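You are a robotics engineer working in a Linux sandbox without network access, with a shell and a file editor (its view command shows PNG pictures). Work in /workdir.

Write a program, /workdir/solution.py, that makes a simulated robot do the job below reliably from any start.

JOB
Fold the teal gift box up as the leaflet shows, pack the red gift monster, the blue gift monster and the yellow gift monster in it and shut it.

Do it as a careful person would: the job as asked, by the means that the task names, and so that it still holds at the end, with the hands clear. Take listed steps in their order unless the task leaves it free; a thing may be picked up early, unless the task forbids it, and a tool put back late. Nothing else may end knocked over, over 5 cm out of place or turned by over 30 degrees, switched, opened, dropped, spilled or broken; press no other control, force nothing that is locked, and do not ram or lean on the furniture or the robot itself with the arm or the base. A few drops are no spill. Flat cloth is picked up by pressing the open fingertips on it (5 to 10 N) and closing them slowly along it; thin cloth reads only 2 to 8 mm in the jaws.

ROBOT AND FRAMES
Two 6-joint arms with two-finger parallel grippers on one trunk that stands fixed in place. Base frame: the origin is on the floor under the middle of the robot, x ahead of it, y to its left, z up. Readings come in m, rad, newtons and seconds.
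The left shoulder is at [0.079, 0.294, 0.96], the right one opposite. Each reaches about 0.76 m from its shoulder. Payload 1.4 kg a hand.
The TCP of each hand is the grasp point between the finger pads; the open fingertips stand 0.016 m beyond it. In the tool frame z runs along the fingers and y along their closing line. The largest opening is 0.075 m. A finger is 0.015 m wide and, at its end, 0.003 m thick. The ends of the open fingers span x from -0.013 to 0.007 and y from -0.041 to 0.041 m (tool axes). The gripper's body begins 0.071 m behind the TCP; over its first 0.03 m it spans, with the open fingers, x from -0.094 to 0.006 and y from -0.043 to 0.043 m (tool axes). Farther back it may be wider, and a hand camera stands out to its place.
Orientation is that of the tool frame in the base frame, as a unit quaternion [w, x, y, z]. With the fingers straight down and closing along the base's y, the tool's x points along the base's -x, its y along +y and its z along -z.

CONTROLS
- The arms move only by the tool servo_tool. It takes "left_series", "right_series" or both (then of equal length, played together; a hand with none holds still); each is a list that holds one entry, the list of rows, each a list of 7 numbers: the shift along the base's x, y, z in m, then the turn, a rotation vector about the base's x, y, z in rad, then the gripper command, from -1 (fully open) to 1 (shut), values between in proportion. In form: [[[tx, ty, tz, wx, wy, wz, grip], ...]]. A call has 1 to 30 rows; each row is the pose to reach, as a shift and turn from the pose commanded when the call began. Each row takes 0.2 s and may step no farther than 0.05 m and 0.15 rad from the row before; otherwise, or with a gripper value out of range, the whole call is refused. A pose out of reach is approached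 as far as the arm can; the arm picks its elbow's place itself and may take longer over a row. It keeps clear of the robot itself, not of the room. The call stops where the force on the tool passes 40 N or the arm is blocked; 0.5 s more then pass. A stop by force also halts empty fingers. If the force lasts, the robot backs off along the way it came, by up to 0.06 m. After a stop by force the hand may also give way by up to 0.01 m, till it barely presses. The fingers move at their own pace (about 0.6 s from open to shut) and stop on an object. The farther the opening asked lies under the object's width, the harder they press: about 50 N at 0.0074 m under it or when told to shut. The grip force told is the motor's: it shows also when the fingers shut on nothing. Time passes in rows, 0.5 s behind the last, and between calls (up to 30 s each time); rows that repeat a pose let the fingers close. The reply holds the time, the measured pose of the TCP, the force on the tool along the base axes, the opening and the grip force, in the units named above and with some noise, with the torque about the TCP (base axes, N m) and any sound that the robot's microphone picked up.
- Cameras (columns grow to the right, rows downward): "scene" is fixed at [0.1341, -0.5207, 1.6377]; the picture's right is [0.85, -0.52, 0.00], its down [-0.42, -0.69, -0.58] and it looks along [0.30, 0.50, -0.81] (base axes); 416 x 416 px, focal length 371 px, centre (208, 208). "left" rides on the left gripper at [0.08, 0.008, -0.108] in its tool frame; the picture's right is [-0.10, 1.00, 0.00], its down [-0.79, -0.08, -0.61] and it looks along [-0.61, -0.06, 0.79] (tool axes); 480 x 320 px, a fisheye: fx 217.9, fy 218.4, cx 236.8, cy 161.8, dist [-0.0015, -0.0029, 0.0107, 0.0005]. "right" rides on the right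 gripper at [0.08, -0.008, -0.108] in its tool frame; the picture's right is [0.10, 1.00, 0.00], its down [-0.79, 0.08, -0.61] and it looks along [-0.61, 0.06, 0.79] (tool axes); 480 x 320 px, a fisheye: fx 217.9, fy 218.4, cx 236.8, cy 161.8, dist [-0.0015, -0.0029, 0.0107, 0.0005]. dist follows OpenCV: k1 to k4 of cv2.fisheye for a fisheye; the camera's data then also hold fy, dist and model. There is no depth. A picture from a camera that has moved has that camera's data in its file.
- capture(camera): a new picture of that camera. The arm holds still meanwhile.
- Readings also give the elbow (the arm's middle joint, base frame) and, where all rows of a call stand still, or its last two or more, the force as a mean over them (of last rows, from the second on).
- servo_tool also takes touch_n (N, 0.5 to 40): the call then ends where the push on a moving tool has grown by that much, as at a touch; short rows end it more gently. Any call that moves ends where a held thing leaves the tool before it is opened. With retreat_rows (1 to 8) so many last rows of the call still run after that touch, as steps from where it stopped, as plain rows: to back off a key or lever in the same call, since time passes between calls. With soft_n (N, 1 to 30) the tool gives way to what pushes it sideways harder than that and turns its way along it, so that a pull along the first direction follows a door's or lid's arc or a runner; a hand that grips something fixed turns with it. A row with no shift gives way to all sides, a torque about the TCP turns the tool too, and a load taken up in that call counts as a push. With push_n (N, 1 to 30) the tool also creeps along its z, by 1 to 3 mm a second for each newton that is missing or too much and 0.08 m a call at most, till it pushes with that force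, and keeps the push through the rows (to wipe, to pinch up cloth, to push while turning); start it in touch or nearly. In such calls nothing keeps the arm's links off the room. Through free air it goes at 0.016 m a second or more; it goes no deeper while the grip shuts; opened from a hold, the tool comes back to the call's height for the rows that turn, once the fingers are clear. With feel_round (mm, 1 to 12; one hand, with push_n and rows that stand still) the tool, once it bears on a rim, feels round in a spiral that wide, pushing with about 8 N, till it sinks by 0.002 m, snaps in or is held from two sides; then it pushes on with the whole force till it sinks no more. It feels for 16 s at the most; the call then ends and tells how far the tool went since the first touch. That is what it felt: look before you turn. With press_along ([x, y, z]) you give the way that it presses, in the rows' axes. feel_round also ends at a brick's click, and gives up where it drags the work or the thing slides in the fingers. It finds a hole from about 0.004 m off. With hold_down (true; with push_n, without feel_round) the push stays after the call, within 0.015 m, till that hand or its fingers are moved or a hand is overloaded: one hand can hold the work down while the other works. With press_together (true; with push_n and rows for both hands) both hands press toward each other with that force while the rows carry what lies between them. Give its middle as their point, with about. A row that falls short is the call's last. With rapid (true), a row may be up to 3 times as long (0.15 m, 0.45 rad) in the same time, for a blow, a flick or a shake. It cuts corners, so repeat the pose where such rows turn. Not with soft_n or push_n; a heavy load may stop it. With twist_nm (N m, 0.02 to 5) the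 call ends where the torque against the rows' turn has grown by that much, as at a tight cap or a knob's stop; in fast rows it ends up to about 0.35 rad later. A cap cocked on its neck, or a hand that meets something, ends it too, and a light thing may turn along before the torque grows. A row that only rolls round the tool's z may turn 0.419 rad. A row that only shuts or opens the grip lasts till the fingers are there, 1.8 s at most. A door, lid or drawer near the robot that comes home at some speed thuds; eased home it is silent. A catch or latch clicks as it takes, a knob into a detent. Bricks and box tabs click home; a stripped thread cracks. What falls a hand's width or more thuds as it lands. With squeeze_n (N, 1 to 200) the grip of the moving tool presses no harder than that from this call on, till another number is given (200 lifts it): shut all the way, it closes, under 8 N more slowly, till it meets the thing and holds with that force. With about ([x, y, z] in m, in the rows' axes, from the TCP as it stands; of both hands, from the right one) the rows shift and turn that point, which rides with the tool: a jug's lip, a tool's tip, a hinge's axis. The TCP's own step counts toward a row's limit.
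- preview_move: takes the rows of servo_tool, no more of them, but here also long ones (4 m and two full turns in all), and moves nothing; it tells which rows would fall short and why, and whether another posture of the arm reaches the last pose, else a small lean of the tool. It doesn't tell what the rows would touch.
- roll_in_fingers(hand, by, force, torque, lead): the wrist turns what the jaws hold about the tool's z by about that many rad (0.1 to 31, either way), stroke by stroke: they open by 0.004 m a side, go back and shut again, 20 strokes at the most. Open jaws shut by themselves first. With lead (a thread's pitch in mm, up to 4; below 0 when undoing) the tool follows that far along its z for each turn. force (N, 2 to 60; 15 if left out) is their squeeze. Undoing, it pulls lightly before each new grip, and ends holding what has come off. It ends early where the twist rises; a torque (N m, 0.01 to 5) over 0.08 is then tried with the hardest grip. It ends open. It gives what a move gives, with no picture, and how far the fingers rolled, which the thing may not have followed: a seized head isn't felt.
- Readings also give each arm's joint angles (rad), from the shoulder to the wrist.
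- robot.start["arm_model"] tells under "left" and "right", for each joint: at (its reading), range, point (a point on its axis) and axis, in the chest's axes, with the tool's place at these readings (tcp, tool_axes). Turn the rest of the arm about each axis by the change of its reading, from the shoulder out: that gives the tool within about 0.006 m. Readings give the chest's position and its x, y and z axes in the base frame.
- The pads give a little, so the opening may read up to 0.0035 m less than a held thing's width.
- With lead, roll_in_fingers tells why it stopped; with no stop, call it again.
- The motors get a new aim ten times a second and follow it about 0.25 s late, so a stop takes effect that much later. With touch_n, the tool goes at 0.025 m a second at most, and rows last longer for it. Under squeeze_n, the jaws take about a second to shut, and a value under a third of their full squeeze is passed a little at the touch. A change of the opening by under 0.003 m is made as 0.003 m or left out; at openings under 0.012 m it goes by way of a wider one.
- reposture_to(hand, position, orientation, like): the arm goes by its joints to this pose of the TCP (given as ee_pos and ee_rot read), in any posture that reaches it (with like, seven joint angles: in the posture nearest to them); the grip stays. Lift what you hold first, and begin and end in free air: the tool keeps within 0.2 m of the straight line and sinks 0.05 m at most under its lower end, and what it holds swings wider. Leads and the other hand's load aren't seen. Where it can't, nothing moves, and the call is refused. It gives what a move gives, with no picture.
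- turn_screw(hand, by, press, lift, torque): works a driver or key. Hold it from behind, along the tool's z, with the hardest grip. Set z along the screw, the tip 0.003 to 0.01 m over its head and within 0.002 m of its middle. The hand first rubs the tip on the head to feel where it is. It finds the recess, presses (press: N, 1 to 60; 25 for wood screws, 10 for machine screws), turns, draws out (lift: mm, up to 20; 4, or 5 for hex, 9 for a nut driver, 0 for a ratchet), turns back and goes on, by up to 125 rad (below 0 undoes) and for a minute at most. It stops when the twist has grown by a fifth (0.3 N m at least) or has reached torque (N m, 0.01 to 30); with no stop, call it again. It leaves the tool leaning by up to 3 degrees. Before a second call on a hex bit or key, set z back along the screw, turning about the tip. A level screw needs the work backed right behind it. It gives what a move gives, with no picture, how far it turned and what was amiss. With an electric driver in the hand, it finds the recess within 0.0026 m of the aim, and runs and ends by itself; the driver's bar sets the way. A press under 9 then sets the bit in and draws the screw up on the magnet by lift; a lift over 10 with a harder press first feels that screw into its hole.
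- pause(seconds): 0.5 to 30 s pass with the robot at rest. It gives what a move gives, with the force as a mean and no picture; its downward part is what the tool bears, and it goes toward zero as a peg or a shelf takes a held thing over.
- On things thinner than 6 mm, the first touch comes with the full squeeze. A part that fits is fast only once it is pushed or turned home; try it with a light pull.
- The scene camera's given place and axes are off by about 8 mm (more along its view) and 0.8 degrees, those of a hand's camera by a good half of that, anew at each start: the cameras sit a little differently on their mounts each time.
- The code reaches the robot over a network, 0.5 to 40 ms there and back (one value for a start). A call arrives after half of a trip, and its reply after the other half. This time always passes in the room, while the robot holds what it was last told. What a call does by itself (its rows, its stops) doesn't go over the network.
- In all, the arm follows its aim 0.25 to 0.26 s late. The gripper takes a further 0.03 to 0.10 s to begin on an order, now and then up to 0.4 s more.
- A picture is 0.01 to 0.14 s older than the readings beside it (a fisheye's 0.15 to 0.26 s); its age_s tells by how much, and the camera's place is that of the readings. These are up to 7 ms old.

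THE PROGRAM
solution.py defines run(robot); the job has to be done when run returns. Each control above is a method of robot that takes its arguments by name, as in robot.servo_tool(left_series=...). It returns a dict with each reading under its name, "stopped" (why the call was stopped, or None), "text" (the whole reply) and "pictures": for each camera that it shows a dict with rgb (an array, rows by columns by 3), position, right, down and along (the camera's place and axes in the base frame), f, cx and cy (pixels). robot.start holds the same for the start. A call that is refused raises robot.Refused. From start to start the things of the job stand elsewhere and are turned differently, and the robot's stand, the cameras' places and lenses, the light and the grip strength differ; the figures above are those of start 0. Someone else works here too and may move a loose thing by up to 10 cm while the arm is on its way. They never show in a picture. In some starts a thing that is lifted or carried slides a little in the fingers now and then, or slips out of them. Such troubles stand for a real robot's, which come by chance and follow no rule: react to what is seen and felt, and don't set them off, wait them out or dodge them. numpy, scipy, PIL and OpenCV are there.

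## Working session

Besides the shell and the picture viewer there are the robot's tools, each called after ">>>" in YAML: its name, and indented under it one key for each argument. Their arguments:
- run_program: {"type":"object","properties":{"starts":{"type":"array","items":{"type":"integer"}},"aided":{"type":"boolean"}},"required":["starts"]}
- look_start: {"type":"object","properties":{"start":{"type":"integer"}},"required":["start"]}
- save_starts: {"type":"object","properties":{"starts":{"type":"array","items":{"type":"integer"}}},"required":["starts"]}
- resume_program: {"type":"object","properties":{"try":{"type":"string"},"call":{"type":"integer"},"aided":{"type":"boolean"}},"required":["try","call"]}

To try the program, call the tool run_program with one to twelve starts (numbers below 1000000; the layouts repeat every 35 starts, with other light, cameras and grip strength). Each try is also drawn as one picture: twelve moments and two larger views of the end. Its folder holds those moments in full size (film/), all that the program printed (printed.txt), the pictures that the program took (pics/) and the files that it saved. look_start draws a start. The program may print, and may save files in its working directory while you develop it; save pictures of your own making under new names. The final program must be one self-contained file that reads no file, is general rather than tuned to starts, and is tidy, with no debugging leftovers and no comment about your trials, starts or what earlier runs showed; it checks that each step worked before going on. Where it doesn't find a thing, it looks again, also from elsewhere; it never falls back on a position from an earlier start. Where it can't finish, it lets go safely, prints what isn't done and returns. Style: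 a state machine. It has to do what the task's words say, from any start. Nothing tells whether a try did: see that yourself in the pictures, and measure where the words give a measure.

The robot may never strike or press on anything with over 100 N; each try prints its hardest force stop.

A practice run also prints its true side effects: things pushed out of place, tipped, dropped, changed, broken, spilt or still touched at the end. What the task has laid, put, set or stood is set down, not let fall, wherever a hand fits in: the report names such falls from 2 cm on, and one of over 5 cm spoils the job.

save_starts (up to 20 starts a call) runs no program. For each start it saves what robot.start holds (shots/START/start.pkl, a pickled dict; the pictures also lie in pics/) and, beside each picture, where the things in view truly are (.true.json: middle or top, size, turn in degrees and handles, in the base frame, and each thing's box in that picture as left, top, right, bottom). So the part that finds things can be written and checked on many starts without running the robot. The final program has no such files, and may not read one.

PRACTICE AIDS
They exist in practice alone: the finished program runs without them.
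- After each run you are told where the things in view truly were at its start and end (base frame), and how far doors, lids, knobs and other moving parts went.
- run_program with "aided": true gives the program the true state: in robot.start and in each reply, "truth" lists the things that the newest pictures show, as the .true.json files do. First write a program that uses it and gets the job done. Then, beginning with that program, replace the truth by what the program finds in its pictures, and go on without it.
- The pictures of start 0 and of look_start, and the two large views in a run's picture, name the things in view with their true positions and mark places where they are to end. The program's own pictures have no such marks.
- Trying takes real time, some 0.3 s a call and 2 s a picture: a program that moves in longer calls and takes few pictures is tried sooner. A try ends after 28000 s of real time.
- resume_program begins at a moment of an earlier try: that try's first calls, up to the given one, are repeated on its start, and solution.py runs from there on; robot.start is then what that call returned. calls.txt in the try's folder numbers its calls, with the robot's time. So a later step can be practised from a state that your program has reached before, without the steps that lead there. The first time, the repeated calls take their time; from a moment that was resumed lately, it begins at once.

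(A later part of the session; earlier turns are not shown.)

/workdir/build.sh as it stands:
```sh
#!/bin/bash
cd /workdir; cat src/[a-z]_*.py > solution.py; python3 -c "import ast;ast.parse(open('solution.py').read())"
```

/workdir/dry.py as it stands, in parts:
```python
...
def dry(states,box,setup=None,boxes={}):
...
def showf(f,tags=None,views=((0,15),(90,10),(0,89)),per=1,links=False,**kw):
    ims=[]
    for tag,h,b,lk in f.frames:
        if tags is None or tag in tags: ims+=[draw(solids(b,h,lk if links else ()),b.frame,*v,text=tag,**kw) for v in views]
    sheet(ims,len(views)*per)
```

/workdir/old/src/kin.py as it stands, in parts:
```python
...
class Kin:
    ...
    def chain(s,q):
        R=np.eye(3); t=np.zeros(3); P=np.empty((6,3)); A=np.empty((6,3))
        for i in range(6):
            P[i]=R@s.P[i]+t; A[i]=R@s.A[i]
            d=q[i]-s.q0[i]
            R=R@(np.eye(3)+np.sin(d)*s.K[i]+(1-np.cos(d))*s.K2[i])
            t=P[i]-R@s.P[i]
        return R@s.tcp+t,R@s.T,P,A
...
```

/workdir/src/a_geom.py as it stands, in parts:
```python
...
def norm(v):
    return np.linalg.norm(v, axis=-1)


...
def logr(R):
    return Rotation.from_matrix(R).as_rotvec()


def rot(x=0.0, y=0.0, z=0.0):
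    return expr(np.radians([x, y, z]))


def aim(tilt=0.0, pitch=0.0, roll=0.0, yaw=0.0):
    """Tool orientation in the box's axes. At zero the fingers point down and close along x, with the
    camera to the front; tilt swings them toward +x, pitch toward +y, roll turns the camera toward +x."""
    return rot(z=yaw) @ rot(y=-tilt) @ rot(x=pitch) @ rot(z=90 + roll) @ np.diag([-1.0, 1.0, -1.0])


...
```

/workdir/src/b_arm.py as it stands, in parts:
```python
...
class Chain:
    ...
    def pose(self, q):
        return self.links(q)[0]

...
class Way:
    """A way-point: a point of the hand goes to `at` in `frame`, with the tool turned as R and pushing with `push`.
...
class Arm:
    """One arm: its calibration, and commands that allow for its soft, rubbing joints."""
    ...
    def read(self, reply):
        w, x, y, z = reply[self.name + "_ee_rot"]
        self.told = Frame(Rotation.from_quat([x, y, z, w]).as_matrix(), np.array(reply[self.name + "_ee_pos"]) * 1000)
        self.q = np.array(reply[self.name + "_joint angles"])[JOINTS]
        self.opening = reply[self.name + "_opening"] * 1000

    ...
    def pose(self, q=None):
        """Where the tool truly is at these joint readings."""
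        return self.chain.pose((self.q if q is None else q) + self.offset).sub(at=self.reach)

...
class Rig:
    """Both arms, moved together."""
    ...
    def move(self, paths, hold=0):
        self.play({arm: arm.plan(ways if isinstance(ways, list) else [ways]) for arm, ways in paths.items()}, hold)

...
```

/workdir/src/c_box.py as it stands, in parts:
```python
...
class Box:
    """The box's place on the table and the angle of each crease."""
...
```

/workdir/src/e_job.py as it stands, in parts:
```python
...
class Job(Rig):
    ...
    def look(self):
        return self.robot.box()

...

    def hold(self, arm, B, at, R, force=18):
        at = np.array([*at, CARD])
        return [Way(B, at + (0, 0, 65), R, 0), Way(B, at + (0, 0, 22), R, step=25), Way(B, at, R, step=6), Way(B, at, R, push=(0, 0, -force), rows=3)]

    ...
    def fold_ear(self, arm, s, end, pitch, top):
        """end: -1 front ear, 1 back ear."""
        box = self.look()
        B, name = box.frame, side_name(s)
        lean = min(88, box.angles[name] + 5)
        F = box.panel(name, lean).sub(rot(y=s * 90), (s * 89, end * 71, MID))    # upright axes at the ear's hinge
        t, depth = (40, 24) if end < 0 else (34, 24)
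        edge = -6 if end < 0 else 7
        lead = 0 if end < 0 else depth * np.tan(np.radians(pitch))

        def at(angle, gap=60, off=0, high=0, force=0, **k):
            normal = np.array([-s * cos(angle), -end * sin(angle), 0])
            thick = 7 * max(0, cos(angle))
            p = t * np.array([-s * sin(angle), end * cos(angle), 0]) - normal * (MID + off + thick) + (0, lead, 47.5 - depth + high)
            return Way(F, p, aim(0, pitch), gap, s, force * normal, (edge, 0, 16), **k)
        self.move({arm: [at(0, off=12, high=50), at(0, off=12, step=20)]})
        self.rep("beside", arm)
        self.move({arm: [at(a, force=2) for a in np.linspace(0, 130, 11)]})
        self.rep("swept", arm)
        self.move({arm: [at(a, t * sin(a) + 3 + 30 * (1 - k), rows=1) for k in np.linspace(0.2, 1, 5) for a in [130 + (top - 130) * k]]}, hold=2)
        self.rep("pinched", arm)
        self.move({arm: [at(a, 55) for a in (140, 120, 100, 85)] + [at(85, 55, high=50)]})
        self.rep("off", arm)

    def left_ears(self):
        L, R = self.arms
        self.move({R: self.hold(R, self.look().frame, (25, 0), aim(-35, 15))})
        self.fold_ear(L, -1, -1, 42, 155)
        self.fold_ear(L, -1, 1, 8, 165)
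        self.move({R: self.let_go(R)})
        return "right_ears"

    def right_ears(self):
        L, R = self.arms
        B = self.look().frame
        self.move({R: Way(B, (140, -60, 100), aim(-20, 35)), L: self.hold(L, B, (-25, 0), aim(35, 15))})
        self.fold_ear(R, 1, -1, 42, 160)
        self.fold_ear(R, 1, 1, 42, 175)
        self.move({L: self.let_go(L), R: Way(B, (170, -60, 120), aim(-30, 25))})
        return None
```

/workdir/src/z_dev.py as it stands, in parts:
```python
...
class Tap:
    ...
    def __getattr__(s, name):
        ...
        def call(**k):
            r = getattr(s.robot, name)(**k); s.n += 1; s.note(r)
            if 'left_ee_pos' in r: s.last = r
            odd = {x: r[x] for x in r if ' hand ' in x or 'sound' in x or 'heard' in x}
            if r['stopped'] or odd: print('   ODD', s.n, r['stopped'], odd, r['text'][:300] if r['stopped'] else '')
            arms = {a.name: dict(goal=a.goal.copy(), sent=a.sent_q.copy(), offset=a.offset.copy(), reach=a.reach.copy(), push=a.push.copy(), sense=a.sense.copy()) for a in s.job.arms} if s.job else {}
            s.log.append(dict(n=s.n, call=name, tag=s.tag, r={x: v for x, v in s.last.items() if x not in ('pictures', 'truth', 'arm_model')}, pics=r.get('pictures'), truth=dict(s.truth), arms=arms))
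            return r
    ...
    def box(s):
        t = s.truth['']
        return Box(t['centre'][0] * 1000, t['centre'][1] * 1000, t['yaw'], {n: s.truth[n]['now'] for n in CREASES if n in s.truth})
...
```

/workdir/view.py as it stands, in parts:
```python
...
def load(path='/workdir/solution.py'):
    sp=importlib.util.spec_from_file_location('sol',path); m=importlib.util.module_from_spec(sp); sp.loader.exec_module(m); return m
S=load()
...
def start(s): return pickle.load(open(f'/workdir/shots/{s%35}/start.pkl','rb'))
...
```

View /workdir/tmp/a.png

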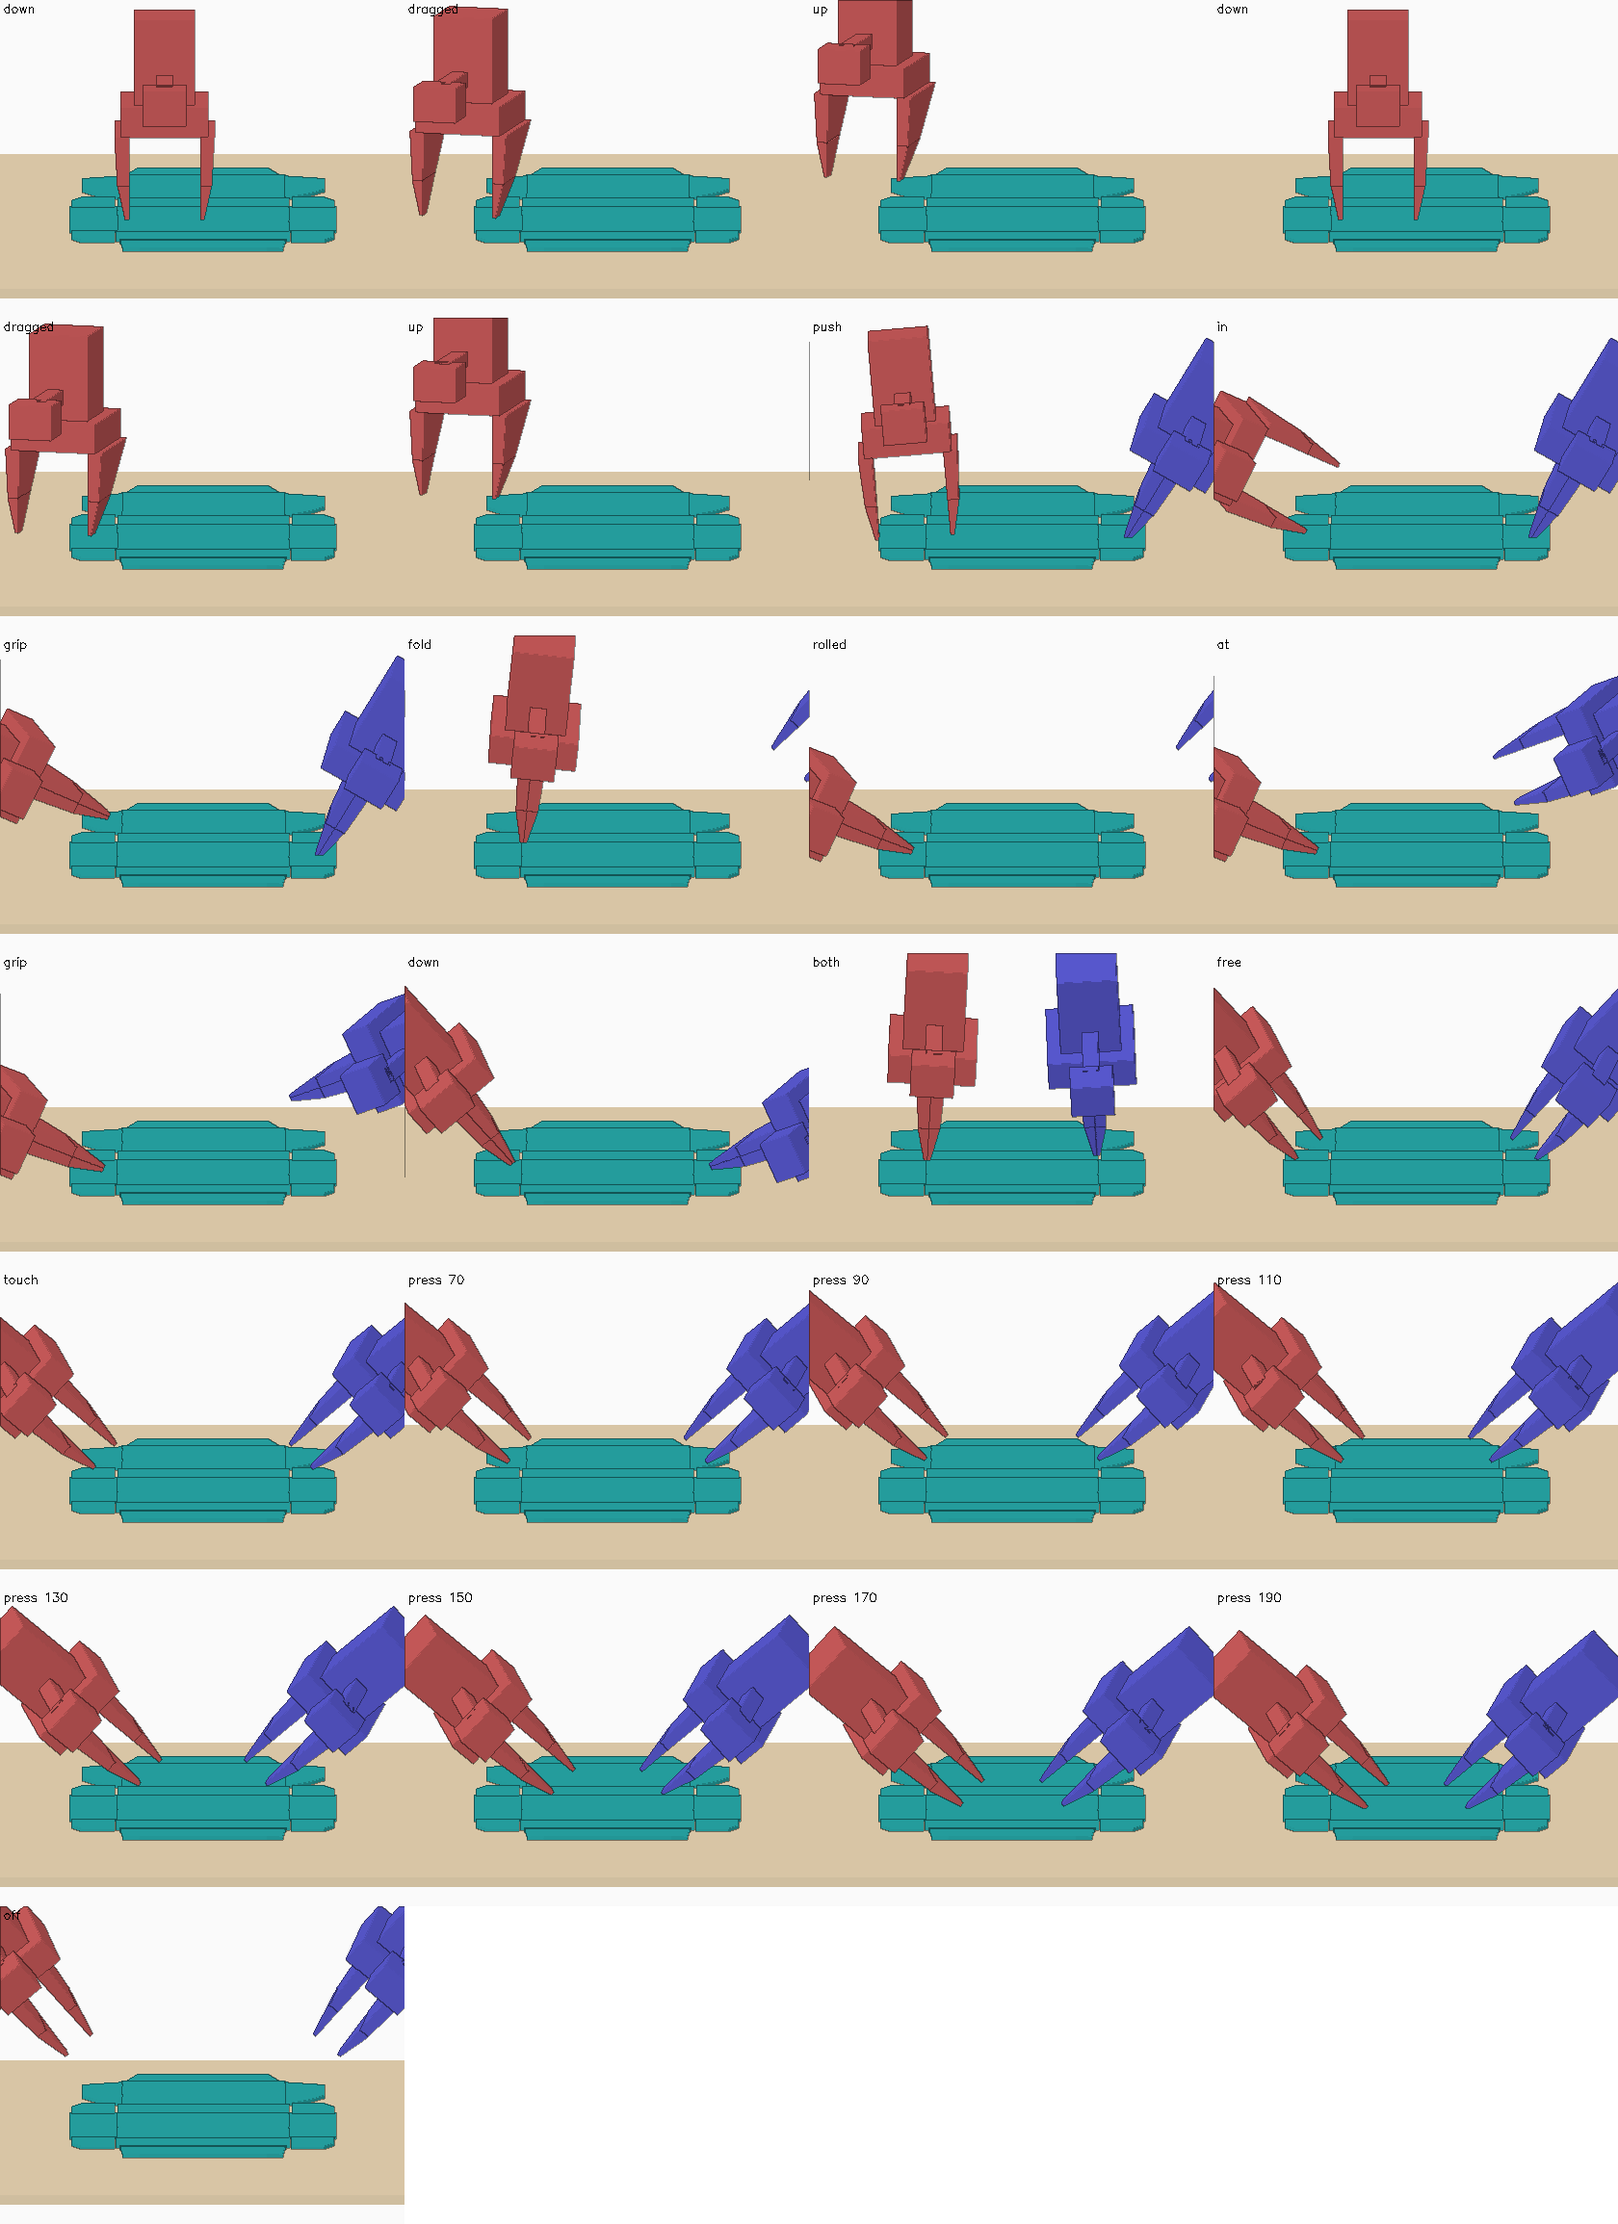

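```bash
cd /workdir; rm tmp/a.png; python3 - <<'E'
s=open('src/e_job.py').read()
s=s.replace("t, depth = (40, 24) if end < 0 else (34, 24)","t, depth = 35, 22")
s=s.replace("lead = 0 if end < 0 else depth * np.tan(np.radians(pitch))","lead = depth * np.tan(np.radians(pitch - 45 if end < 0 else pitch))")
s=s.replace("self.fold_ear(L, -1, -1, 42, 155)","self.fold_ear(L, -1, -1, 22, 155)").replace("self.fold_ear(R, 1, -1, 42, 160)","self.fold_ear(R, 1, -1, 35, 160)")
open('src/e_job.py','w').write(s)
E
./build.sh; python3 - <<'E'
from dry import *
P=(410,155,-82)
up={'left side':48,'right side':48}; up2={'left side':82,'right side':82}
f=dry(['scoop','raise_sides','left_side','right_side','left_ears','right_ears'],S.Box(*P),boxes={'left_side':S.Box(*P,up),'left_ears':S.Box(*P,up2)})
showf(f,tags=('beside','swept','pinched'),views=((0,89),),per=6,size=(230,260),scale=0.65)
E
```

```text
time 93.80000000000001
```

View /workdir/tmp/a.png

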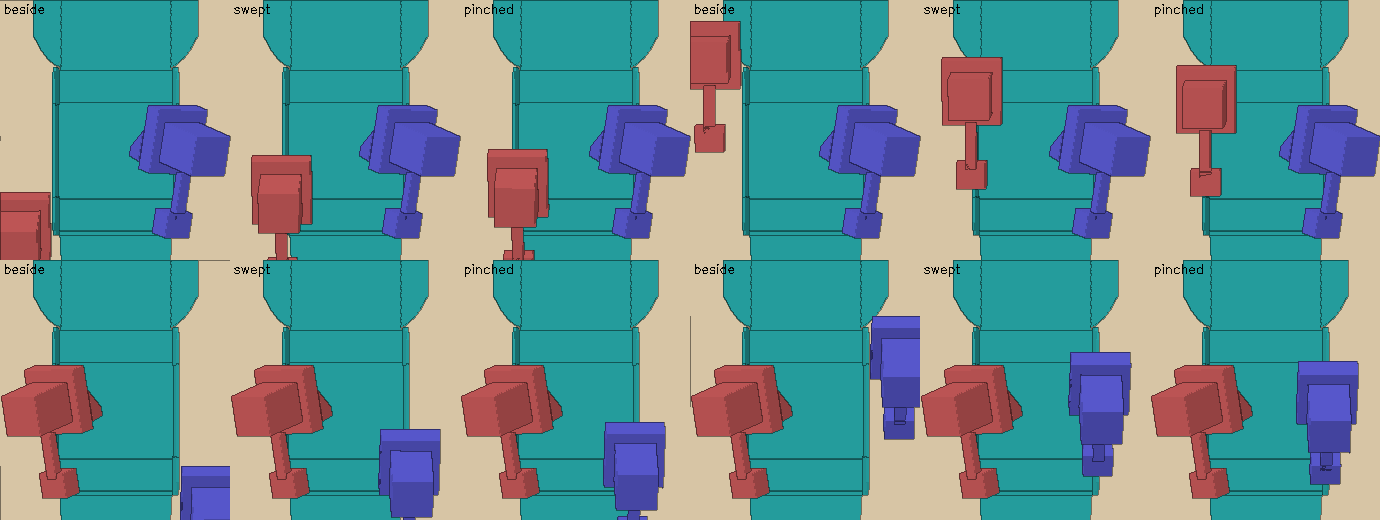

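>>> resume_program:
  try: "018_start13"
  call: 14
  aided: true

```text
start 13: the program ran to its end; ended at 70 s after 17 calls; force stops 0; side effects: gift pack is still touched; picture: runs/021_start13/film.png
truly, at the start (base frame, m): teal gift box middle [0.441, 0.059, 0.741], turned -70.0 degrees; gift monster middle [0.573, -0.158, 0.76], turned -166.0 degrees; teal gift box inside top [0.442, 0.059, 0.743], turned -70.0 degrees; gift monster middle [0.593, -0.237, 0.759], turned -166.0 degrees; gift monster middle [0.613, -0.314, 0.76], turned -166.0 degrees; teal gift box inner wall middle [0.296, 0.005, 0.741], turned to -0.0 degrees (shut 90.0, open 0.0); teal gift box wall top middle [0.322, 0.015, 0.741], turned to -0.0 degrees (shut 90.0, open 0.0); teal gift box left front ear middle [0.308, 0.131, 0.741], turned to -0.0 degrees (shut 90.0, open 0.0); teal gift box front wall middle [0.348, 0.025, 0.741], turned to -0.0 degrees (shut 90.0, open 0.0); teal gift box right front ear middle [0.386, -0.082, 0.741], turned to -0.0 degrees (shut 90.0, open 0.0); teal gift box left side middle [0.401, 0.165, 0.741], turned to 0.0 degrees (shut 90.0, open 0.0); teal gift box right side middle [0.48, -0.048, 0.741], turned to 0.0 degrees (shut 90.0, open 0.0); gift tray middle [0.593, -0.236, 0.745], turned -166.0 degrees; teal gift box left back ear middle [0.494, 0.199, 0.741], turned to 0.0 degrees (shut 90.0, open 0.0); teal gift box back wall middle [0.533, 0.093, 0.741], turned to -0.0 degrees (shut 90.0, open 0.0); teal gift box right back ear middle [0.572, -0.014, 0.741], turned to 0.0 degrees (shut 90.0, open 0.0)
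truly, at the end (base frame, m): teal gift box middle [0.409, 0.155, 0.741], turned -82.0 degrees; gift monster middle [0.573, -0.158, 0.76], turned -166.0 degrees; teal gift box inside top [0.411, 0.156, 0.743], turned -82.0 degrees; gift monster middle [0.593, -0.237, 0.759], turned -166.0 degrees; gift monster middle [0.613, -0.314, 0.76], turned -166.0 degrees; teal gift box right side middle [0.424, 0.061, 0.765], turned to 74.9 degrees (shut 90.0, open 0.0); teal gift box front wall middle [0.312, 0.141, 0.742], turned to 0.0 degrees (shut 90.0, open 0.0); teal gift box left side middle [0.395, 0.25, 0.765], turned to 74.5 degrees (shut 90.0, open 0.0); teal gift box right front ear middle [0.325, 0.043, 0.764], turned to -6.0 degrees (shut 90.0, open 0.0); teal gift box back wall middle [0.507, 0.17, 0.741], turned to 0.0 degrees (shut 90.0, open 0.0); teal gift box wall top middle [0.284, 0.137, 0.742], turned to -0.0 degrees (shut 90.0, open 0.0); teal gift box right back ear middle [0.521, 0.073, 0.764], turned to -6.0 degrees (shut 90.0, open 0.0); teal gift box left front ear middle [0.296, 0.239, 0.764], turned to -7.0 degrees (shut 90.0, open 0.0); teal gift box left back ear middle [0.492, 0.268, 0.764], turned to -7.0 degrees (shut 90.0, open 0.0); teal gift box inner wall middle [0.257, 0.133, 0.742], turned to -0.0 degrees (shut 90.0, open 0.0); teal gift box lid middle [0.6, 0.184, 0.741], turned to -0.0 degrees (shut 90.0, open 0.0)
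truly, parts that move: teal gift box inner wall turns from 90 (shut) to 0 (open) degrees: -0 at the start, -0 to -0 on the way, -0 at the end; teal gift box wall top turns from 90 (shut) to 0 (open) degrees: -0 at the start, -0 to -0 on the way, -0 at the end; teal gift box left front ear turns from 90 (shut) to 0 (open) degrees: -0 at the start, -16.3 to 0.1 on the way, -7 at the end; teal gift box front wall turns from 90 (shut) to 0 (open) degrees: -0 at the start, -0 to 1 on the way, 0 at the end; teal gift box right front ear turns from 90 (shut) to 0 (open) degrees: -0 at the start, -15.9 to 0.2 on the way, -6 at the end; teal gift box left side turns from 90 (shut) to 0 (open) degrees: 0 at the start, -3.1 to 143.2 on the way, 74.5 at the end; teal gift box right side turns from 90 (shut) to 0 (open) degrees: 0 at the start, 0 to 142.9 on the way, 74.9 at the end; teal gift box left back ear turns from 90 (shut) to 0 (open) degrees: 0 at the start, -16.2 to 0.1 on the way, -7 at the end
```

```bash
cd /workdir; ls -d runs/* | tail -1; cat $(ls -d runs/* | tail -1)/out.txt
```

```text
runs/021_start13
resume (0.0, '/workdir/runs/018_start13/ck_14_32.10.pkl')
drift [np.float64(0.0), np.float64(0.0)]
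== raise_sides after call 14 t=32.1
 16 under: L tip(-106 1 101) err(-0 1 -4) F(-0 0 1) g2.0 R tip(100 -4 52) err(3 -3 -3) F(-2 1 -1) g50.2 | box [411 155 821] -82 t14 LS=-3
 17 level: L tip(-105 -5 57) err(0 -5 5) F(3 2 -2) g2.0 R tip(102 -3 69) err(4 -3 -9) F(-1 0 0) g50.2 | box [408 152 799] -81 t1 LS=15 RS=3
 18 grip: L tip(-103 -4 54) err(1 -4 -0) F(1 0 -2) g2.0 R tip(109 -5 50) err(-0 -5 -6) F(1 -0 1) g2.0 | box [407 151 789] -81 t2 LS=21 RS=28
 19 both: L tip(-89 -0 17) err(-2 -0 -1) F(-0 -1 4) g2.0 R tip(88 -2 16) err(2 -1 -8) F(0 -1 5) g2.0 | box [412 156 744] -81 t1 LS=94 RS=96
 20 free: L tip(-133 2 60) err(3 2 -1) F(-3 -2 3) g29.4 R tip(131 11 71) err(-4 11 10) F(2 -2 1) g30.4 | box [407 151 741] -82 t0 LS=46 RS=47
== left_side after call 20 t=44.9
 21 ready: L tip(-113 -6 27) err(-3 -4 -6) F(0 0 1) g29.4 R tip(29 -13 -3) err(3 -11 -5) F(-0 1 -19) g0.0 | box [408 152 741] -82 t0 LS=46 RS=47
 22 135: L tip(-63 -9 33) err(-9 -8 -6) F(11 2 -9) g29.4 | box [408 152 741] -82 t0 LS=138 LFE=-5 LBE=-5 RS=47
 23 top: L tip(-60 -9 30) err(-10 -8 -6) F(14 2 -15) g29.0 | box [408 152 741] -82 t0 LS=143 LFE=-16 LBE=-16 RS=47
 25 off: L tip(-114 3 86) err(1 4 2) F(-1 -0 1) g29.4 | box [408 153 741] -82 t0 LS=75 LFE=-7 LBE=-7 RS=47
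== right_side after call 25 t=55.6
 26 ready: R tip(112 -6 25) err(-0 -4 -8) F(2 -1 2) g30.4 L tip(-27 -6 -0) err(-3 -6 -3) F(1 0 -18) g0.0 | box [408 154 741] -81 t0 LS=75 LFE=-7 LBE=-7 RS=40
 27 135: R tip(65 -6 29) err(10 -4 -11) F(-8 1 -8) g30.4 | box [408 154 741] -81 t0 LS=75 LFE=-7 LBE=-7 RS=136 RFE=-2 RBE=-2
 28 top: R tip(62 -8 23) err(12 -6 -11) F(-14 1 -19) g30.0 | box [408 154 741] -81 t0 LS=75 LFE=-7 LBE=-7 RS=143 RFE=-16 RBE=-16
 30 off: R tip(119 -1 84) err(1 1 1) F(-0 0 -0) g30.4 | box [408 154 741] -81 t0 LS=74 LFE=-7 LBE=-7 RS=75 RFE=-6 RBE=-6
== left_ears after call 30 t=66.4
   ODD 31 stopped in row 12 (right hand): the arm was blocked (hand on something outside); the commanded pose is now the measured one {} time: 69.9
left_ee_pos: [0.4018, 0.1805, 0.8349]
left_ee_rot: [0.152, -0.105, 0.938, -0.294]
left_wrist_force: [0.1, 0.7, -0.4]
left_wrist_torque: [0.05, 0.02, -0.03]
left_opening: 0.0
left_finger_force: 40.7
left_joint angles: [0.063, 0.332, 0.0, 2.211, 0.147, 1.052, 0.408]
left_elbow: [0.166, 0.29
stopped ({self.reply['stopped']})")
<run_path>.Halt: the move was stopped (stopped in row 12 (right hand): the arm was blocked (hand on something outside); the commanded pose is now the measured one)

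31 box [409 155 741] -82 t0 LS=74 LFE=-7 LBE=-7 RS=75 RFE=-6 RBE=-6
```

```bash
cd /workdir; python3 - <<'E'
from view import *
import glob
for run in ('021_start13','020_start13','018_start13'):
  log=pickle.load(open(f'runs/{run}/log.pkl','rb')); st=start(13); arms=[S.Arm(n,st) for n in ('left','right')]
  for l in log:
    for a in arms:
        a.read(l['r']); s=l['arms'][a.name]; c=a.chain.pose(s['sent']); p=a.chain.pose(a.q)
        d=S.norm(c.p-p.p)
        if d>35 or l['r']['stopped']: print(run,l['n'],a.name,round(d),np.degrees(S.norm(S.logr(c.R@p.R.T))).round(1),(s['sent']-a.q).round(3),l['r'][a.name+'_wrist_force'],s['push'].round(0))
log=pickle.load(open(f'runs/021_start13/log.pkl','rb')); print(log[-1]['r']['text'][:1500])
E
```

```text
021_start13 21 right 150 23.0 [ 0.003  0.154  0.077  0.147  0.155 -0.039] [-1.2, -2.9, 23.2] [  0.   0. -18.]
021_start13 22 right 151 23.2 [ 0.003  0.154  0.077  0.149  0.158 -0.04 ] [-0.9, -2.2, 22.9] [  0.   0. -18.]
021_start13 23 left 46 6.8 [ 0.058  0.075  0.034 -0.008  0.044  0.009] [-2.9, 12.2, 18.8] [  1.  -8. -13.]
021_start13 23 right 151 23.2 [ 0.003  0.154  0.077  0.149  0.158 -0.04 ] [-0.4, -2.5, 23.3] [  0.   0. -18.]
021_start13 24 right 150 23.3 [ 0.003  0.152  0.077  0.151  0.162 -0.04 ] [-0.3, -3.4, 23.5] [  0.   0. -18.]
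021_start13 26 left 83 15.8 [ 0.006  0.1    0.053  0.071  0.175 -0.032] [0.4, 0.3, 20.8] [  0.   0. -18.]
021_start13 27 left 83 15.7 [ 0.007  0.1    0.053  0.071  0.175 -0.032] [0.0, 1.2, 20.5] [  0.   0. -18.]
021_start13 28 left 83 15.7 [ 0.007  0.098  0.053  0.071  0.175 -0.032] [0.0, 1.8, 20.5] [  0.   0. -18.]
021_start13 28 right 96 12.2 [ 0.071  0.125  0.031  0.045  0.076 -0.001] [-1.2, -18.2, 24.9] [ -1.  10. -18.]
021_start13 29 left 83 15.7 [ 0.007  0.098  0.053  0.071  0.177 -0.032] [-0.3, 1.6, 22.5] [  0.   0. -18.]
021_start13 31 left 9 0.9 [ 0.009 -0.014 -0.021  0.019  0.016  0.011] [0.1, 0.7, -0.4] [0. 0. 0.]
021_start13 31 right 161 24.7 [-0.003  0.167  0.077  0.169  0.149 -0.043] [0.5, -1.0, 4.9] [  0.   0. -18.]
020_start13 25 right 126 20.0 [ 0.001  0.139  0.051  0.119  0.182 -0.039] [-2.3, -4.4, 22.4] [  0.   0. -18.]
020_start13 26 right 125 19.9 [ 0.001  0.139  0.051  0.117  0.182 -0.041] [-2.7, -5.2, 22.9] [  0.   0. -18.]
020_start13 27 right 126 19.9 [ 0.003  0.139  0.053  0.117  0.182 -0.041] [-2.6, -3.4, 22.5] [  0.   0. -18.]
020_start13 28 right 126 20.0 [ 0.003  0.139  0.053  0.117  0.184 -0.043] [-2.4, -3.4, 21.2] [  0.   0. -18.]
020_start13 29 right 126 20.0 [ 0.003  0.139  0.053  0.117  0.184 -0.043] [-2.8, -4.2, 22.0] [  0.   0. -18.]
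020_start13 30 right 126 20.0 [ 0.003  0.139  0.053  0.117  0.184 -0.043] [-2.2, -3.4, 22.5] [  0.   0. -18.]
020_start13 31 right 126 20.0 [ 0.003  0.139  0.053  0.117  0.184 -0.043] [-3.0, -3.5, 21.8] [  0.   0. -18.]
020_start13 32 right 126 20.0 [ 0.003  0.139  0.053  0.117  0.184 -0.043] [-1.6, -4.7, 21.9] [  0.   0. -18.]
020_start13 33 right 126 20.0 [ 0.003  0.138  0.053  0.117  0.186 -0.043] [-2.0, -3.7, 22.3] [  0.   0. -18.]
020_start13 34 right 126 20.0 [ 0.003  0.138  0.053  0.117  0.186 -0.043] [-1.8, -4.8, 22.0] [  0.   0. -18.]
020_start13 35 right 126 20.0 [ 0.003  0.138  0.053  0.117  0.186 -0.043] [-2.8, -3.3, 22.1] [  0.   0. -18.]
020_start13 36 right 126 20.0 [ 0.003  0.138  0.053  0.117  0.186 -0.044] [-1.7, -3.5, 21.9] [  0.   0. -18.]
020_start13 37 right 126 20.0 [ 0.003  0.138  0.053  0.117  0.186 -0.044] [-1.4, -4.3, 22.3] [  0.   0. -18.]
020_start13 38 right 126 20.0 [ 0.004  0.138  0.054  0.117  0.186 -0.044] [-2.0, -3.5, 21.5] [  0.   0. -18.]
020_start13 39 right 126 20.1 [ 0.004  0.138  0.054  0.117  0.188 -0.044] [-2.5, -5.0, 21.6] [  0.   0. -18.]
020_start13 40 left 42 5.2 [ 0.08   0.092  0.003 -0.061  0.074 -0.002] [-11.0, 20.2, 26.4] [ 0.  0. -5.]
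020_start13 40 right 126 20.1 [ 0.004  0.138  0.054  0.117  0.188 -0.044] [-2.0, -5.4, 24.0] [  0.   0. -18.]
020_start13 41 left 54 8.6 [ 0.08   0.108  0.007 -0.027  0.127 -0.017] [-10.3, 19.2, 29.6] [  0.   0. -10.]
020_start13 41 right 126 20.1 [ 0.006  0.138  0.054  0.117  0.188 -0.044] [-1.7, -5.1, 22.8] [  0.   0. -18.]
020_start13 42 left 75 13.7 [ 0.094  0.133  0.022 -0.017  0.211 -0.032] [-1.3, 5.2, 8.3] [  0.   0. -15.]
020_start13 42 right 132 21.2 [ 0.009  0.143  0.056  0.127  0.202 -0.048] [-0.8, -1.5, 4.0] [  0.   0. -18.]
018_start13 3 left 46 4.4 [ 0.004  0.082  0.039 -0.048  0.021  0.017] [2.0, 3.8, 16.9] [  0.   0. -10.]
018_start13 6 left 37 3.2 [ 0.003  0.071  0.038 -0.057  0.013  0.014] [1.5, 0.3, 15.8] [  0.   0. -10.]
018_start13 10 left 39 7.5 [ 0.04   0.031 -0.024 -0.056 -0.122  0.047] [-3.5, 9.6, 4.9] [ 1. -7. -2.]
018_start13 10 right 120 18.5 [-0.001  0.147  0.061  0.086  0.148 -0.035] [-0.4, -1.1, 23.8] [  0.   0. -18.]
018_start13 11 right 120 18.4 [-0.001  0.145  0.061  0.086  0.152 -0.039] [-1.0, -1.4, 24.0] [  0.   0. -18.]
018_start13 12 right 120 18.4 [-0.001  0.145  0.061  0.086  0.153 -0.041] [-0.5, -2.0, 23.7] [  0.   0. -18.]
018_start13 13 right 120 18.4 [-0.001  0.145  0.06   0.087  0.153 -0.041] [-0.8, -1.9, 23.9] [  0.   0. -18.]
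018_start13 30 right 79 12.1 [ 0.007  0.101  0.016  0.071  0.121 -0.027] [-2.5, -5.8, 15.4] [ -2.  11. -19.]
018_start13 31 left 70 15.3 [ 0.013  0.096  0.034 -0.018  0.252 -0.047] [-1.1, 3.8, 26.1] [  1.  -4. -24.]
018_start13 31 right 146 23.6 [-0.006  0.157  0.054  0.139  0.255 -0.07 ] [-3.2, -5.1, 26.6] [ -1.   4. -24.]
018_start13 32 left 79 18.2 [ 0.012  0.099  0.034 -0.018  0.305 -0.059] [-1.6, 4.8, 28.6] [  0.  -2. -25.]
018_start13 32 right 160 26.5 [-0.014  0.167  0.059  0.163  0.29  -0.082] [-3.2, -2.4, 28.1] [ -0.   2. -25.]
018_start13 33 left 79 18.2 [ 0.012  0.099  0.034 -0.018  0.305 -0.059] [-1.6, 4.8, 28.6] [  0.  -2. -25.]
018_start13 33 right 160 26.5 [-0.014  0.167  0.059  0.163  0.29  -0.082] [-3.2, -2.4, 28.1] [ -0.   2. -25.]
time: 69.9
left_ee_pos: [0.4018, 0.1805, 0.8349]
left_ee_rot: [0.152, -0.105, 0.938, -0.294]
left_wrist_force: [0.1, 0.7, -0.4]
left_wrist_torque: [0.05, 0.02, -0.03]
left_opening: 0.0
left_finger_force: 40.7
left_joint angles: [0.063, 0.332, 0.0, 2.211, 0.147, 1.052, 0.408]
left_elbow: [0.166, 0.2933, 1.2101]
right_ee_pos: [0.4008, 0.131, 0.759]
right_ee_rot: [0.108, -0.047, 0.944, 0.307]
right_wrist_force: [0.5, -1.0, 4.9]
right_wrist_torque: [-0.03, 0.0, 0.02]
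right_opening: 0.0
right_finger_force: 38.5
right_joint angles: [0.756, 0.981, 0.0, 1.445, 0.122, 1.257, 0.752]
right_elbow: [0.2342, -0.136, 1.1071]
right joints allow a turn about the tool's z of: [1.222, -2.793]
chest position: [0.0, -0.0001, 0.96]
chest axes: [[1.0, 0.0, 0.0001], [0.0, 1.0, 0.0001], [-0.0001, -0.0001, 1.0]]
stops so far: 1
stopped in row 12 (right hand): the arm was blocked (hand on something outside); the commanded pose is now the measured one
```

```bash
cd /workdir; python3 - <<'E'
s=open('src/e_job.py').read()
s=s.replace("def hold(self, arm, B, at, R, force=18):","def hold(self, arm, B, at, R, force=12):")
s=s.replace('''        self.move({R: self.hold(R, self.look().frame, (25, 0), aim(-35, 15))})''','''        B = self.look().frame
        self.move({R: self.hold(R, B, (25, 0), aim(-35, 15)), L: Way(B, (-110, -90, 85), aim(10, 22))})''')
s=s.replace("self.fold_ear(L, -1, -1, 22, 155)","self.fold_ear(L, -1, -1, 22, 168)").replace("self.fold_ear(L, -1, 1, 8, 165)","self.fold_ear(L, -1, 1, 8, 175)").replace("self.fold_ear(R, 1, -1, 35, 160)","self.fold_ear(R, 1, -1, 35, 172)").replace("42, 175","42, 185")
s=s.replace("lean = min(88, box.angles[name] + 5)","lean = min(88, box.angles[name] + 8)")
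open('src/e_job.py','w').write(s)
s=open('src/z_dev.py').read()
s=s.replace(", r['text'][:300] if r['stopped'] else '')",")")
open('src/z_dev.py','w').write(s)
E
./build.sh
```

```text
(no output)
```

>>> resume_program:
  try: "021_start13"
  call: 30
  aided: true

```text
start 13: the program ran to its end; ended at 110 s after 20 calls; force stops 0; side effects: none; picture: runs/022_start13/film.png
truly, at the start (base frame, m): teal gift box middle [0.441, 0.059, 0.741], turned -70.0 degrees; gift monster middle [0.573, -0.158, 0.76], turned -166.0 degrees; teal gift box inside top [0.442, 0.059, 0.743], turned -70.0 degrees; gift monster middle [0.593, -0.237, 0.759], turned -166.0 degrees; gift monster middle [0.613, -0.314, 0.76], turned -166.0 degrees; teal gift box inner wall middle [0.296, 0.005, 0.741], turned to -0.0 degrees (shut 90.0, open 0.0); teal gift box wall top middle [0.322, 0.015, 0.741], turned to -0.0 degrees (shut 90.0, open 0.0); teal gift box left front ear middle [0.308, 0.131, 0.741], turned to -0.0 degrees (shut 90.0, open 0.0); teal gift box front wall middle [0.348, 0.025, 0.741], turned to -0.0 degrees (shut 90.0, open 0.0); teal gift box right front ear middle [0.386, -0.082, 0.741], turned to -0.0 degrees (shut 90.0, open 0.0); teal gift box left side middle [0.401, 0.165, 0.741], turned to 0.0 degrees (shut 90.0, open 0.0); teal gift box right side middle [0.48, -0.048, 0.741], turned to 0.0 degrees (shut 90.0, open 0.0); gift tray middle [0.593, -0.236, 0.745], turned -166.0 degrees; teal gift box left back ear middle [0.494, 0.199, 0.741], turned to 0.0 degrees (shut 90.0, open 0.0); teal gift box back wall middle [0.533, 0.093, 0.741], turned to -0.0 degrees (shut 90.0, open 0.0); teal gift box right back ear middle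 [0.572, -0.014, 0.741], turned to 0.0 degrees (shut 90.0, open 0.0)
truly, at the end (base frame, m): teal gift box middle [0.409, 0.154, 0.741], turned -81.0 degrees; gift monster middle [0.573, -0.158, 0.76], turned -166.0 degrees; teal gift box inside top [0.41, 0.155, 0.743], turned -81.0 degrees; gift monster middle [0.593, -0.237, 0.759], turned -166.0 degrees; gift monster middle [0.613, -0.314, 0.76], turned -166.0 degrees; teal gift box left side middle [0.394, 0.249, 0.765], turned to 74.8 degrees (shut 90.0, open 0.0); teal gift box left back ear middle [0.491, 0.267, 0.764], turned to -7.0 degrees (shut 90.0, open 0.0); teal gift box back wall middle [0.506, 0.169, 0.742], turned to 0.0 degrees (shut 90.0, open 0.0); teal gift box left front ear middle [0.295, 0.237, 0.764], turned to -7.0 degrees (shut 90.0, open 0.0); teal gift box right side middle [0.423, 0.06, 0.765], turned to 74.9 degrees (shut 90.0, open 0.0); teal gift box front wall middle [0.311, 0.14, 0.742], turned to 0.0 degrees (shut 90.0, open 0.0); teal gift box wall top middle [0.283, 0.136, 0.742], turned to -0.0 degrees (shut 90.0, open 0.0); teal gift box right back ear middle [0.52, 0.072, 0.764], turned to -5.9 degrees (shut 90.0, open 0.0); teal gift box right front ear middle [0.324, 0.042, 0.764], turned to -5.9 degrees (shut 90.0, open 0.0); teal gift box inner wall middle [0.256, 0.131, 0.742], turned to -0.0 degrees (shut 90.0, open 0.0); teal gift box lid middle [0.599, 0.183, 0.742], turned to -0.0 degrees (shut 90.0, open 0.0)
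truly, parts that move: teal gift box inner wall turns from 90 (shut) to 0 (open) degrees: -0 at the start, -0 to -0 on the way, -0 at the end; teal gift box wall top turns from 90 (shut) to 0 (open) degrees: -0 at the start, -0 to -0 on the way, -0 at the end; teal gift box left front ear turns from 90 (shut) to 0 (open) degrees: -0 at the start, -16.3 to 0.1 on the way, -7 at the end; teal gift box front wall turns from 90 (shut) to 0 (open) degrees: -0 at the start, -0 to 1 on the way, 0 at the end; teal gift box right front ear turns from 90 (shut) to 0 (open) degrees: -0 at the start, -15.9 to 0.2 on the way, -5.9 at the end; teal gift box left side turns from 90 (shut) to 0 (open) degrees: 0 at the start, -3.1 to 143.2 on the way, 74.8 at the end; teal gift box right side turns from 90 (shut) to 0 (open) degrees: 0 at the start, 0 to 142.9 on the way, 74.9 at the end; teal gift box left back ear turns from 90 (shut) to 0 (open) degrees: 0 at the start, -16.2 to 0.1 on the way, -7 at the end
```

```bash
cd /workdir; ls -d runs/* | tail -1; cat $(ls -d runs/* | tail -1)/out.txt; cat $(ls -d runs/* | tail -1)/calls.txt | head -3
```

```text
runs/022_start13
resume (0.0, '/workdir/runs/021_start13/ck_30_66.40.pkl')
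drift [np.float64(0.0), np.float64(0.0)]
== left_ears after call 30 t=66.4
   ODD 32 None {'left hand out of reach, approached as far as the arm can': "row 3 (row 3: the arm would meet the robot's body; short by 0.013 m and 0.0 rad)"}
 32 beside: L tip(-143 -125 48) err(-1 -4 30) F(17 31 -99) g60.1 | box [409 154 741] -81 t0 LS=74 LFE=-7 LBE=-7 RS=75 RFE=-6 RBE=-6
 33 swept: L tip(-99 -56 55) err(-4 8 30) F(9 18 -46) g60.1 | box [409 154 741] -81 t0 LS=74 LFE=-7 LBE=-7 RS=75 RFE=-6 RBE=-6
 34 pinched: L tip(-93 -56 51) err(-5 -4 26) F(9 14 -41) g10.6 | box [409 154 741] -81 t0 LS=84 LFE=-7 LBE=-7 RS=75 RFE=-6 RBE=-6
 35 off: L tip(-91 -82 107) err(0 9 32) F(9 14 -38) g54.8 | box [409 154 741] -81 t0 LS=75 LFE=-7 LBE=-7 RS=75 RFE=-6 RBE=-6
 36 beside: L tip(-147 111 43) err(-5 -5 21) F(2 3 -11) g60.7 | box [409 154 741] -81 t0 LS=75 LFE=-7 LBE=-7 RS=75 RFE=-6 RBE=-6
 37 swept: L tip(-103 42 52) err(-8 -16 24) F(2 3 -17) g60.7 | box [409 154 741] -81 t0 LS=75 LFE=-7 LBE=-7 RS=75 RFE=-6 RBE=-6
 38 pinched: L tip(-96 47 56) err(-5 1 28) F(4 3 -18) g6.6 | box [409 154 741] -81 t0 LS=75 LFE=-7 LBE=-7 RS=75 RFE=-6 RBE=-6
 39 off: L tip(-91 94 110) err(-1 7 31) F(3 3 -18) g55.4 | box [409 155 741] -81 t0 LS=75 LFE=-7 LBE=-7 RS=75 RFE=-6 RBE=-6
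== right_ears after call 40 t=87.7
   ODD 42 None {'right hand out of reach, approached as far as the arm can': "row 2 (row 2: the arm would meet the robot's body; short by 0.011 m and 0.035 rad)"}
 42 beside: R tip(146 -113 67) err(5 2 50) F(-10 19 -28) g60.1 | box [409 155 741] -81 t0 LS=75 LFE=-7 LBE=-7 RS=75 RFE=-6 RBE=-6
 43 swept: R tip(106 -46 80) err(12 12 57) F(-6 11 -12) g60.1 | box [409 155 741] -81 t0 LS=75 LFE=-7 LBE=-7 RS=75 RFE=-6 RBE=-6
 44 pinched: R tip(98 -44 76) err(9 2 53) F(-7 11 -13) g7.3 | box [409 155 741] -81 t0 LS=75 LFE=-7 LBE=-7 RS=75 RFE=-6 RBE=-6
 45 off: R tip(89 -74 140) err(-1 11 66) F(-9 15 -20) g55.4 | box [409 155 741] -81 t0 LS=75 LFE=-7 LBE=-7 RS=75 RFE=-6 RBE=-6
 46 beside: R tip(156 130 73) err(14 -1 48) F(-4 11 -9) g58.4 | box [409 155 741] -81 t0 LS=75 LFE=-7 LBE=-7 RS=75 RFE=-6 RBE=-6
 47 swept: R tip(114 68 74) err(19 -6 44) F(-5 10 -7) g58.4 | box [409 155 741] -81 t0 LS=75 LFE=-7 LBE=-7 RS=75 RFE=-6 RBE=-6
 48 pinched: R tip(103 67 87) err(9 6 56) F(-5 9 -6) g0.0 | box [409 155 741] -81 t0 LS=75 LFE=-7 LBE=-7 RS=75 RFE=-6 RBE=-6
 49 off: R tip(92 111 143) err(0 10 61) F(-7 16 -15) g55.1 | box [409 155 741] -81 t0 LS=75 LFE=-7 LBE=-7 RS=75 RFE=-6 RBE=-6
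== END None after call 50 t=109.6 box [409 154 741] -81 t0 LS=75 LFE=-7 LBE=-7 RS=75 RFE=-6 RBE=-6
1 2.2 s servo_tool
2 2.2 s capture
3 5.2 s servo_tool
```

```bash
cd /workdir; cat > solution.py <<'E'
E
cat src/a_geom.py src/b_arm.py > solution.py; cat >> solution.py <<'E'
import sys,pickle
def run(robot):
    sys.stdout=open('out.txt','w',buffering=1)
    g=Rig(robot); out=[]
    for a,ys in ((g.left,(280,150)),(g.right,(20,150))):
      for y in ys:
        for z in (765,810):
          for t,p,r in ((0,0,0),(0,20,0),(0,40,0),(-30*a.side,0,90*a.side),(-30*a.side,40,90*a.side),(-50*a.side,10,0)):
            R=rot(z=-90)@aim(t,p,r); rows=[]
            for x in np.arange(400,100,-10):
                rows.append([*((np.array([x,y,z])-R@[0,0,16]-a.sent.p)/1000).tolist(),*logr(R@a.sent.R.T).tolist(),-1.0])
            rep=robot.preview_move(**{a.name+'_series':[rows]})
            out.append((a.name,y,z,t,p,r,{k:v for k,v in rep.items() if k!='pictures'}))
    pickle.dump(out,open('prev.pkl','wb'))
E
```

```text
(no output)
```

>>> run_program:
  starts: [13]
  aided: true

```text
start 13: the program ran to its end; ended at 2 s after 48 calls; force stops 0; side effects: none; picture: runs/023_start13/film.png
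truly, at the start (base frame, m): teal gift box middle [0.441, 0.059, 0.741], turned -70.0 degrees; gift monster middle [0.573, -0.158, 0.76], turned -166.0 degrees; teal gift box inside top [0.442, 0.059, 0.743], turned -70.0 degrees; gift monster middle [0.593, -0.237, 0.759], turned -166.0 degrees; gift monster middle [0.613, -0.314, 0.76], turned -166.0 degrees; teal gift box inner wall middle [0.296, 0.005, 0.741], turned to -0.0 degrees (shut 90.0, open 0.0); teal gift box wall top middle [0.322, 0.015, 0.741], turned to -0.0 degrees (shut 90.0, open 0.0); teal gift box left front ear middle [0.308, 0.131, 0.741], turned to -0.0 degrees (shut 90.0, open 0.0); teal gift box front wall middle [0.348, 0.025, 0.741], turned to -0.0 degrees (shut 90.0, open 0.0); teal gift box right front ear middle [0.386, -0.082, 0.741], turned to -0.0 degrees (shut 90.0, open 0.0); teal gift box left side middle [0.401, 0.165, 0.741], turned to 0.0 degrees (shut 90.0, open 0.0); teal gift box right side middle [0.48, -0.048, 0.741], turned to 0.0 degrees (shut 90.0, open 0.0); gift tray middle [0.593, -0.236, 0.745], turned -166.0 degrees; teal gift box left back ear middle [0.494, 0.199, 0.741], turned to 0.0 degrees (shut 90.0, open 0.0); teal gift box back wall middle [0.533, 0.093, 0.741], turned to -0.0 degrees (shut 90.0, open 0.0); teal gift box right back ear middle [0.572, -0.014, 0.741], turned to 0.0 degrees (shut 90.0, open 0.0)
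truly, at the end (base frame, m): teal gift box middle [0.441, 0.059, 0.741], turned -70.0 degrees; gift monster middle [0.573, -0.158, 0.76], turned -166.0 degrees; teal gift box inside top [0.442, 0.059, 0.743], turned -70.0 degrees; gift monster middle [0.593, -0.237, 0.759], turned -166.0 degrees; gift monster middle [0.613, -0.314, 0.76], turned -166.0 degrees; teal gift box inner wall middle [0.296, 0.005, 0.741], turned to -0.0 degrees (shut 90.0, open 0.0); teal gift box wall top middle [0.322, 0.015, 0.741], turned to -0.0 degrees (shut 90.0, open 0.0); teal gift box left front ear middle [0.308, 0.131, 0.741], turned to -0.0 degrees (shut 90.0, open 0.0); teal gift box front wall middle [0.348, 0.025, 0.741], turned to -0.0 degrees (shut 90.0, open 0.0); teal gift box right front ear middle [0.386, -0.082, 0.741], turned to -0.0 degrees (shut 90.0, open 0.0); teal gift box left side middle [0.401, 0.165, 0.741], turned to 0.0 degrees (shut 90.0, open 0.0); teal gift box right side middle [0.48, -0.048, 0.741], turned to 0.0 degrees (shut 90.0, open 0.0); gift tray middle [0.593, -0.236, 0.745], turned -166.0 degrees; teal gift box left back ear middle [0.494, 0.199, 0.741], turned to 0.0 degrees (shut 90.0, open 0.0); teal gift box back wall middle [0.533, 0.093, 0.741], turned to -0.0 degrees (shut 90.0, open 0.0); teal gift box right back ear middle [0.572, -0.014, 0.741], turned to 0.0 degrees (shut 90.0, open 0.0)
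truly, parts that move: teal gift box inner wall turns from 90 (shut) to 0 (open) degrees: -0 at the start, -0 to -0 on the way, -0 at the end; teal gift box wall top turns from 90 (shut) to 0 (open) degrees: -0 at the start, -0 to -0 on the way, -0 at the end; teal gift box left front ear turns from 90 (shut) to 0 (open) degrees: -0 at the start, -0 to -0 on the way, -0 at the end; teal gift box front wall turns from 90 (shut) to 0 (open) degrees: -0 at the start, -0 to -0 on the way, -0 at the end; teal gift box right front ear turns from 90 (shut) to 0 (open) degrees: -0 at the start, -0 to -0 on the way, -0 at the end; teal gift box left side turns from 90 (shut) to 0 (open) degrees: 0 at the start, 0 to 0 on the way, 0 at the end; teal gift box right side turns from 90 (shut) to 0 (open) degrees: 0 at the start, 0 to 0 on the way, 0 at the end; teal gift box left back ear turns from 90 (shut) to 0 (open) degrees: 0 at the start, 0 to 0 on the way, 0 at the end
```

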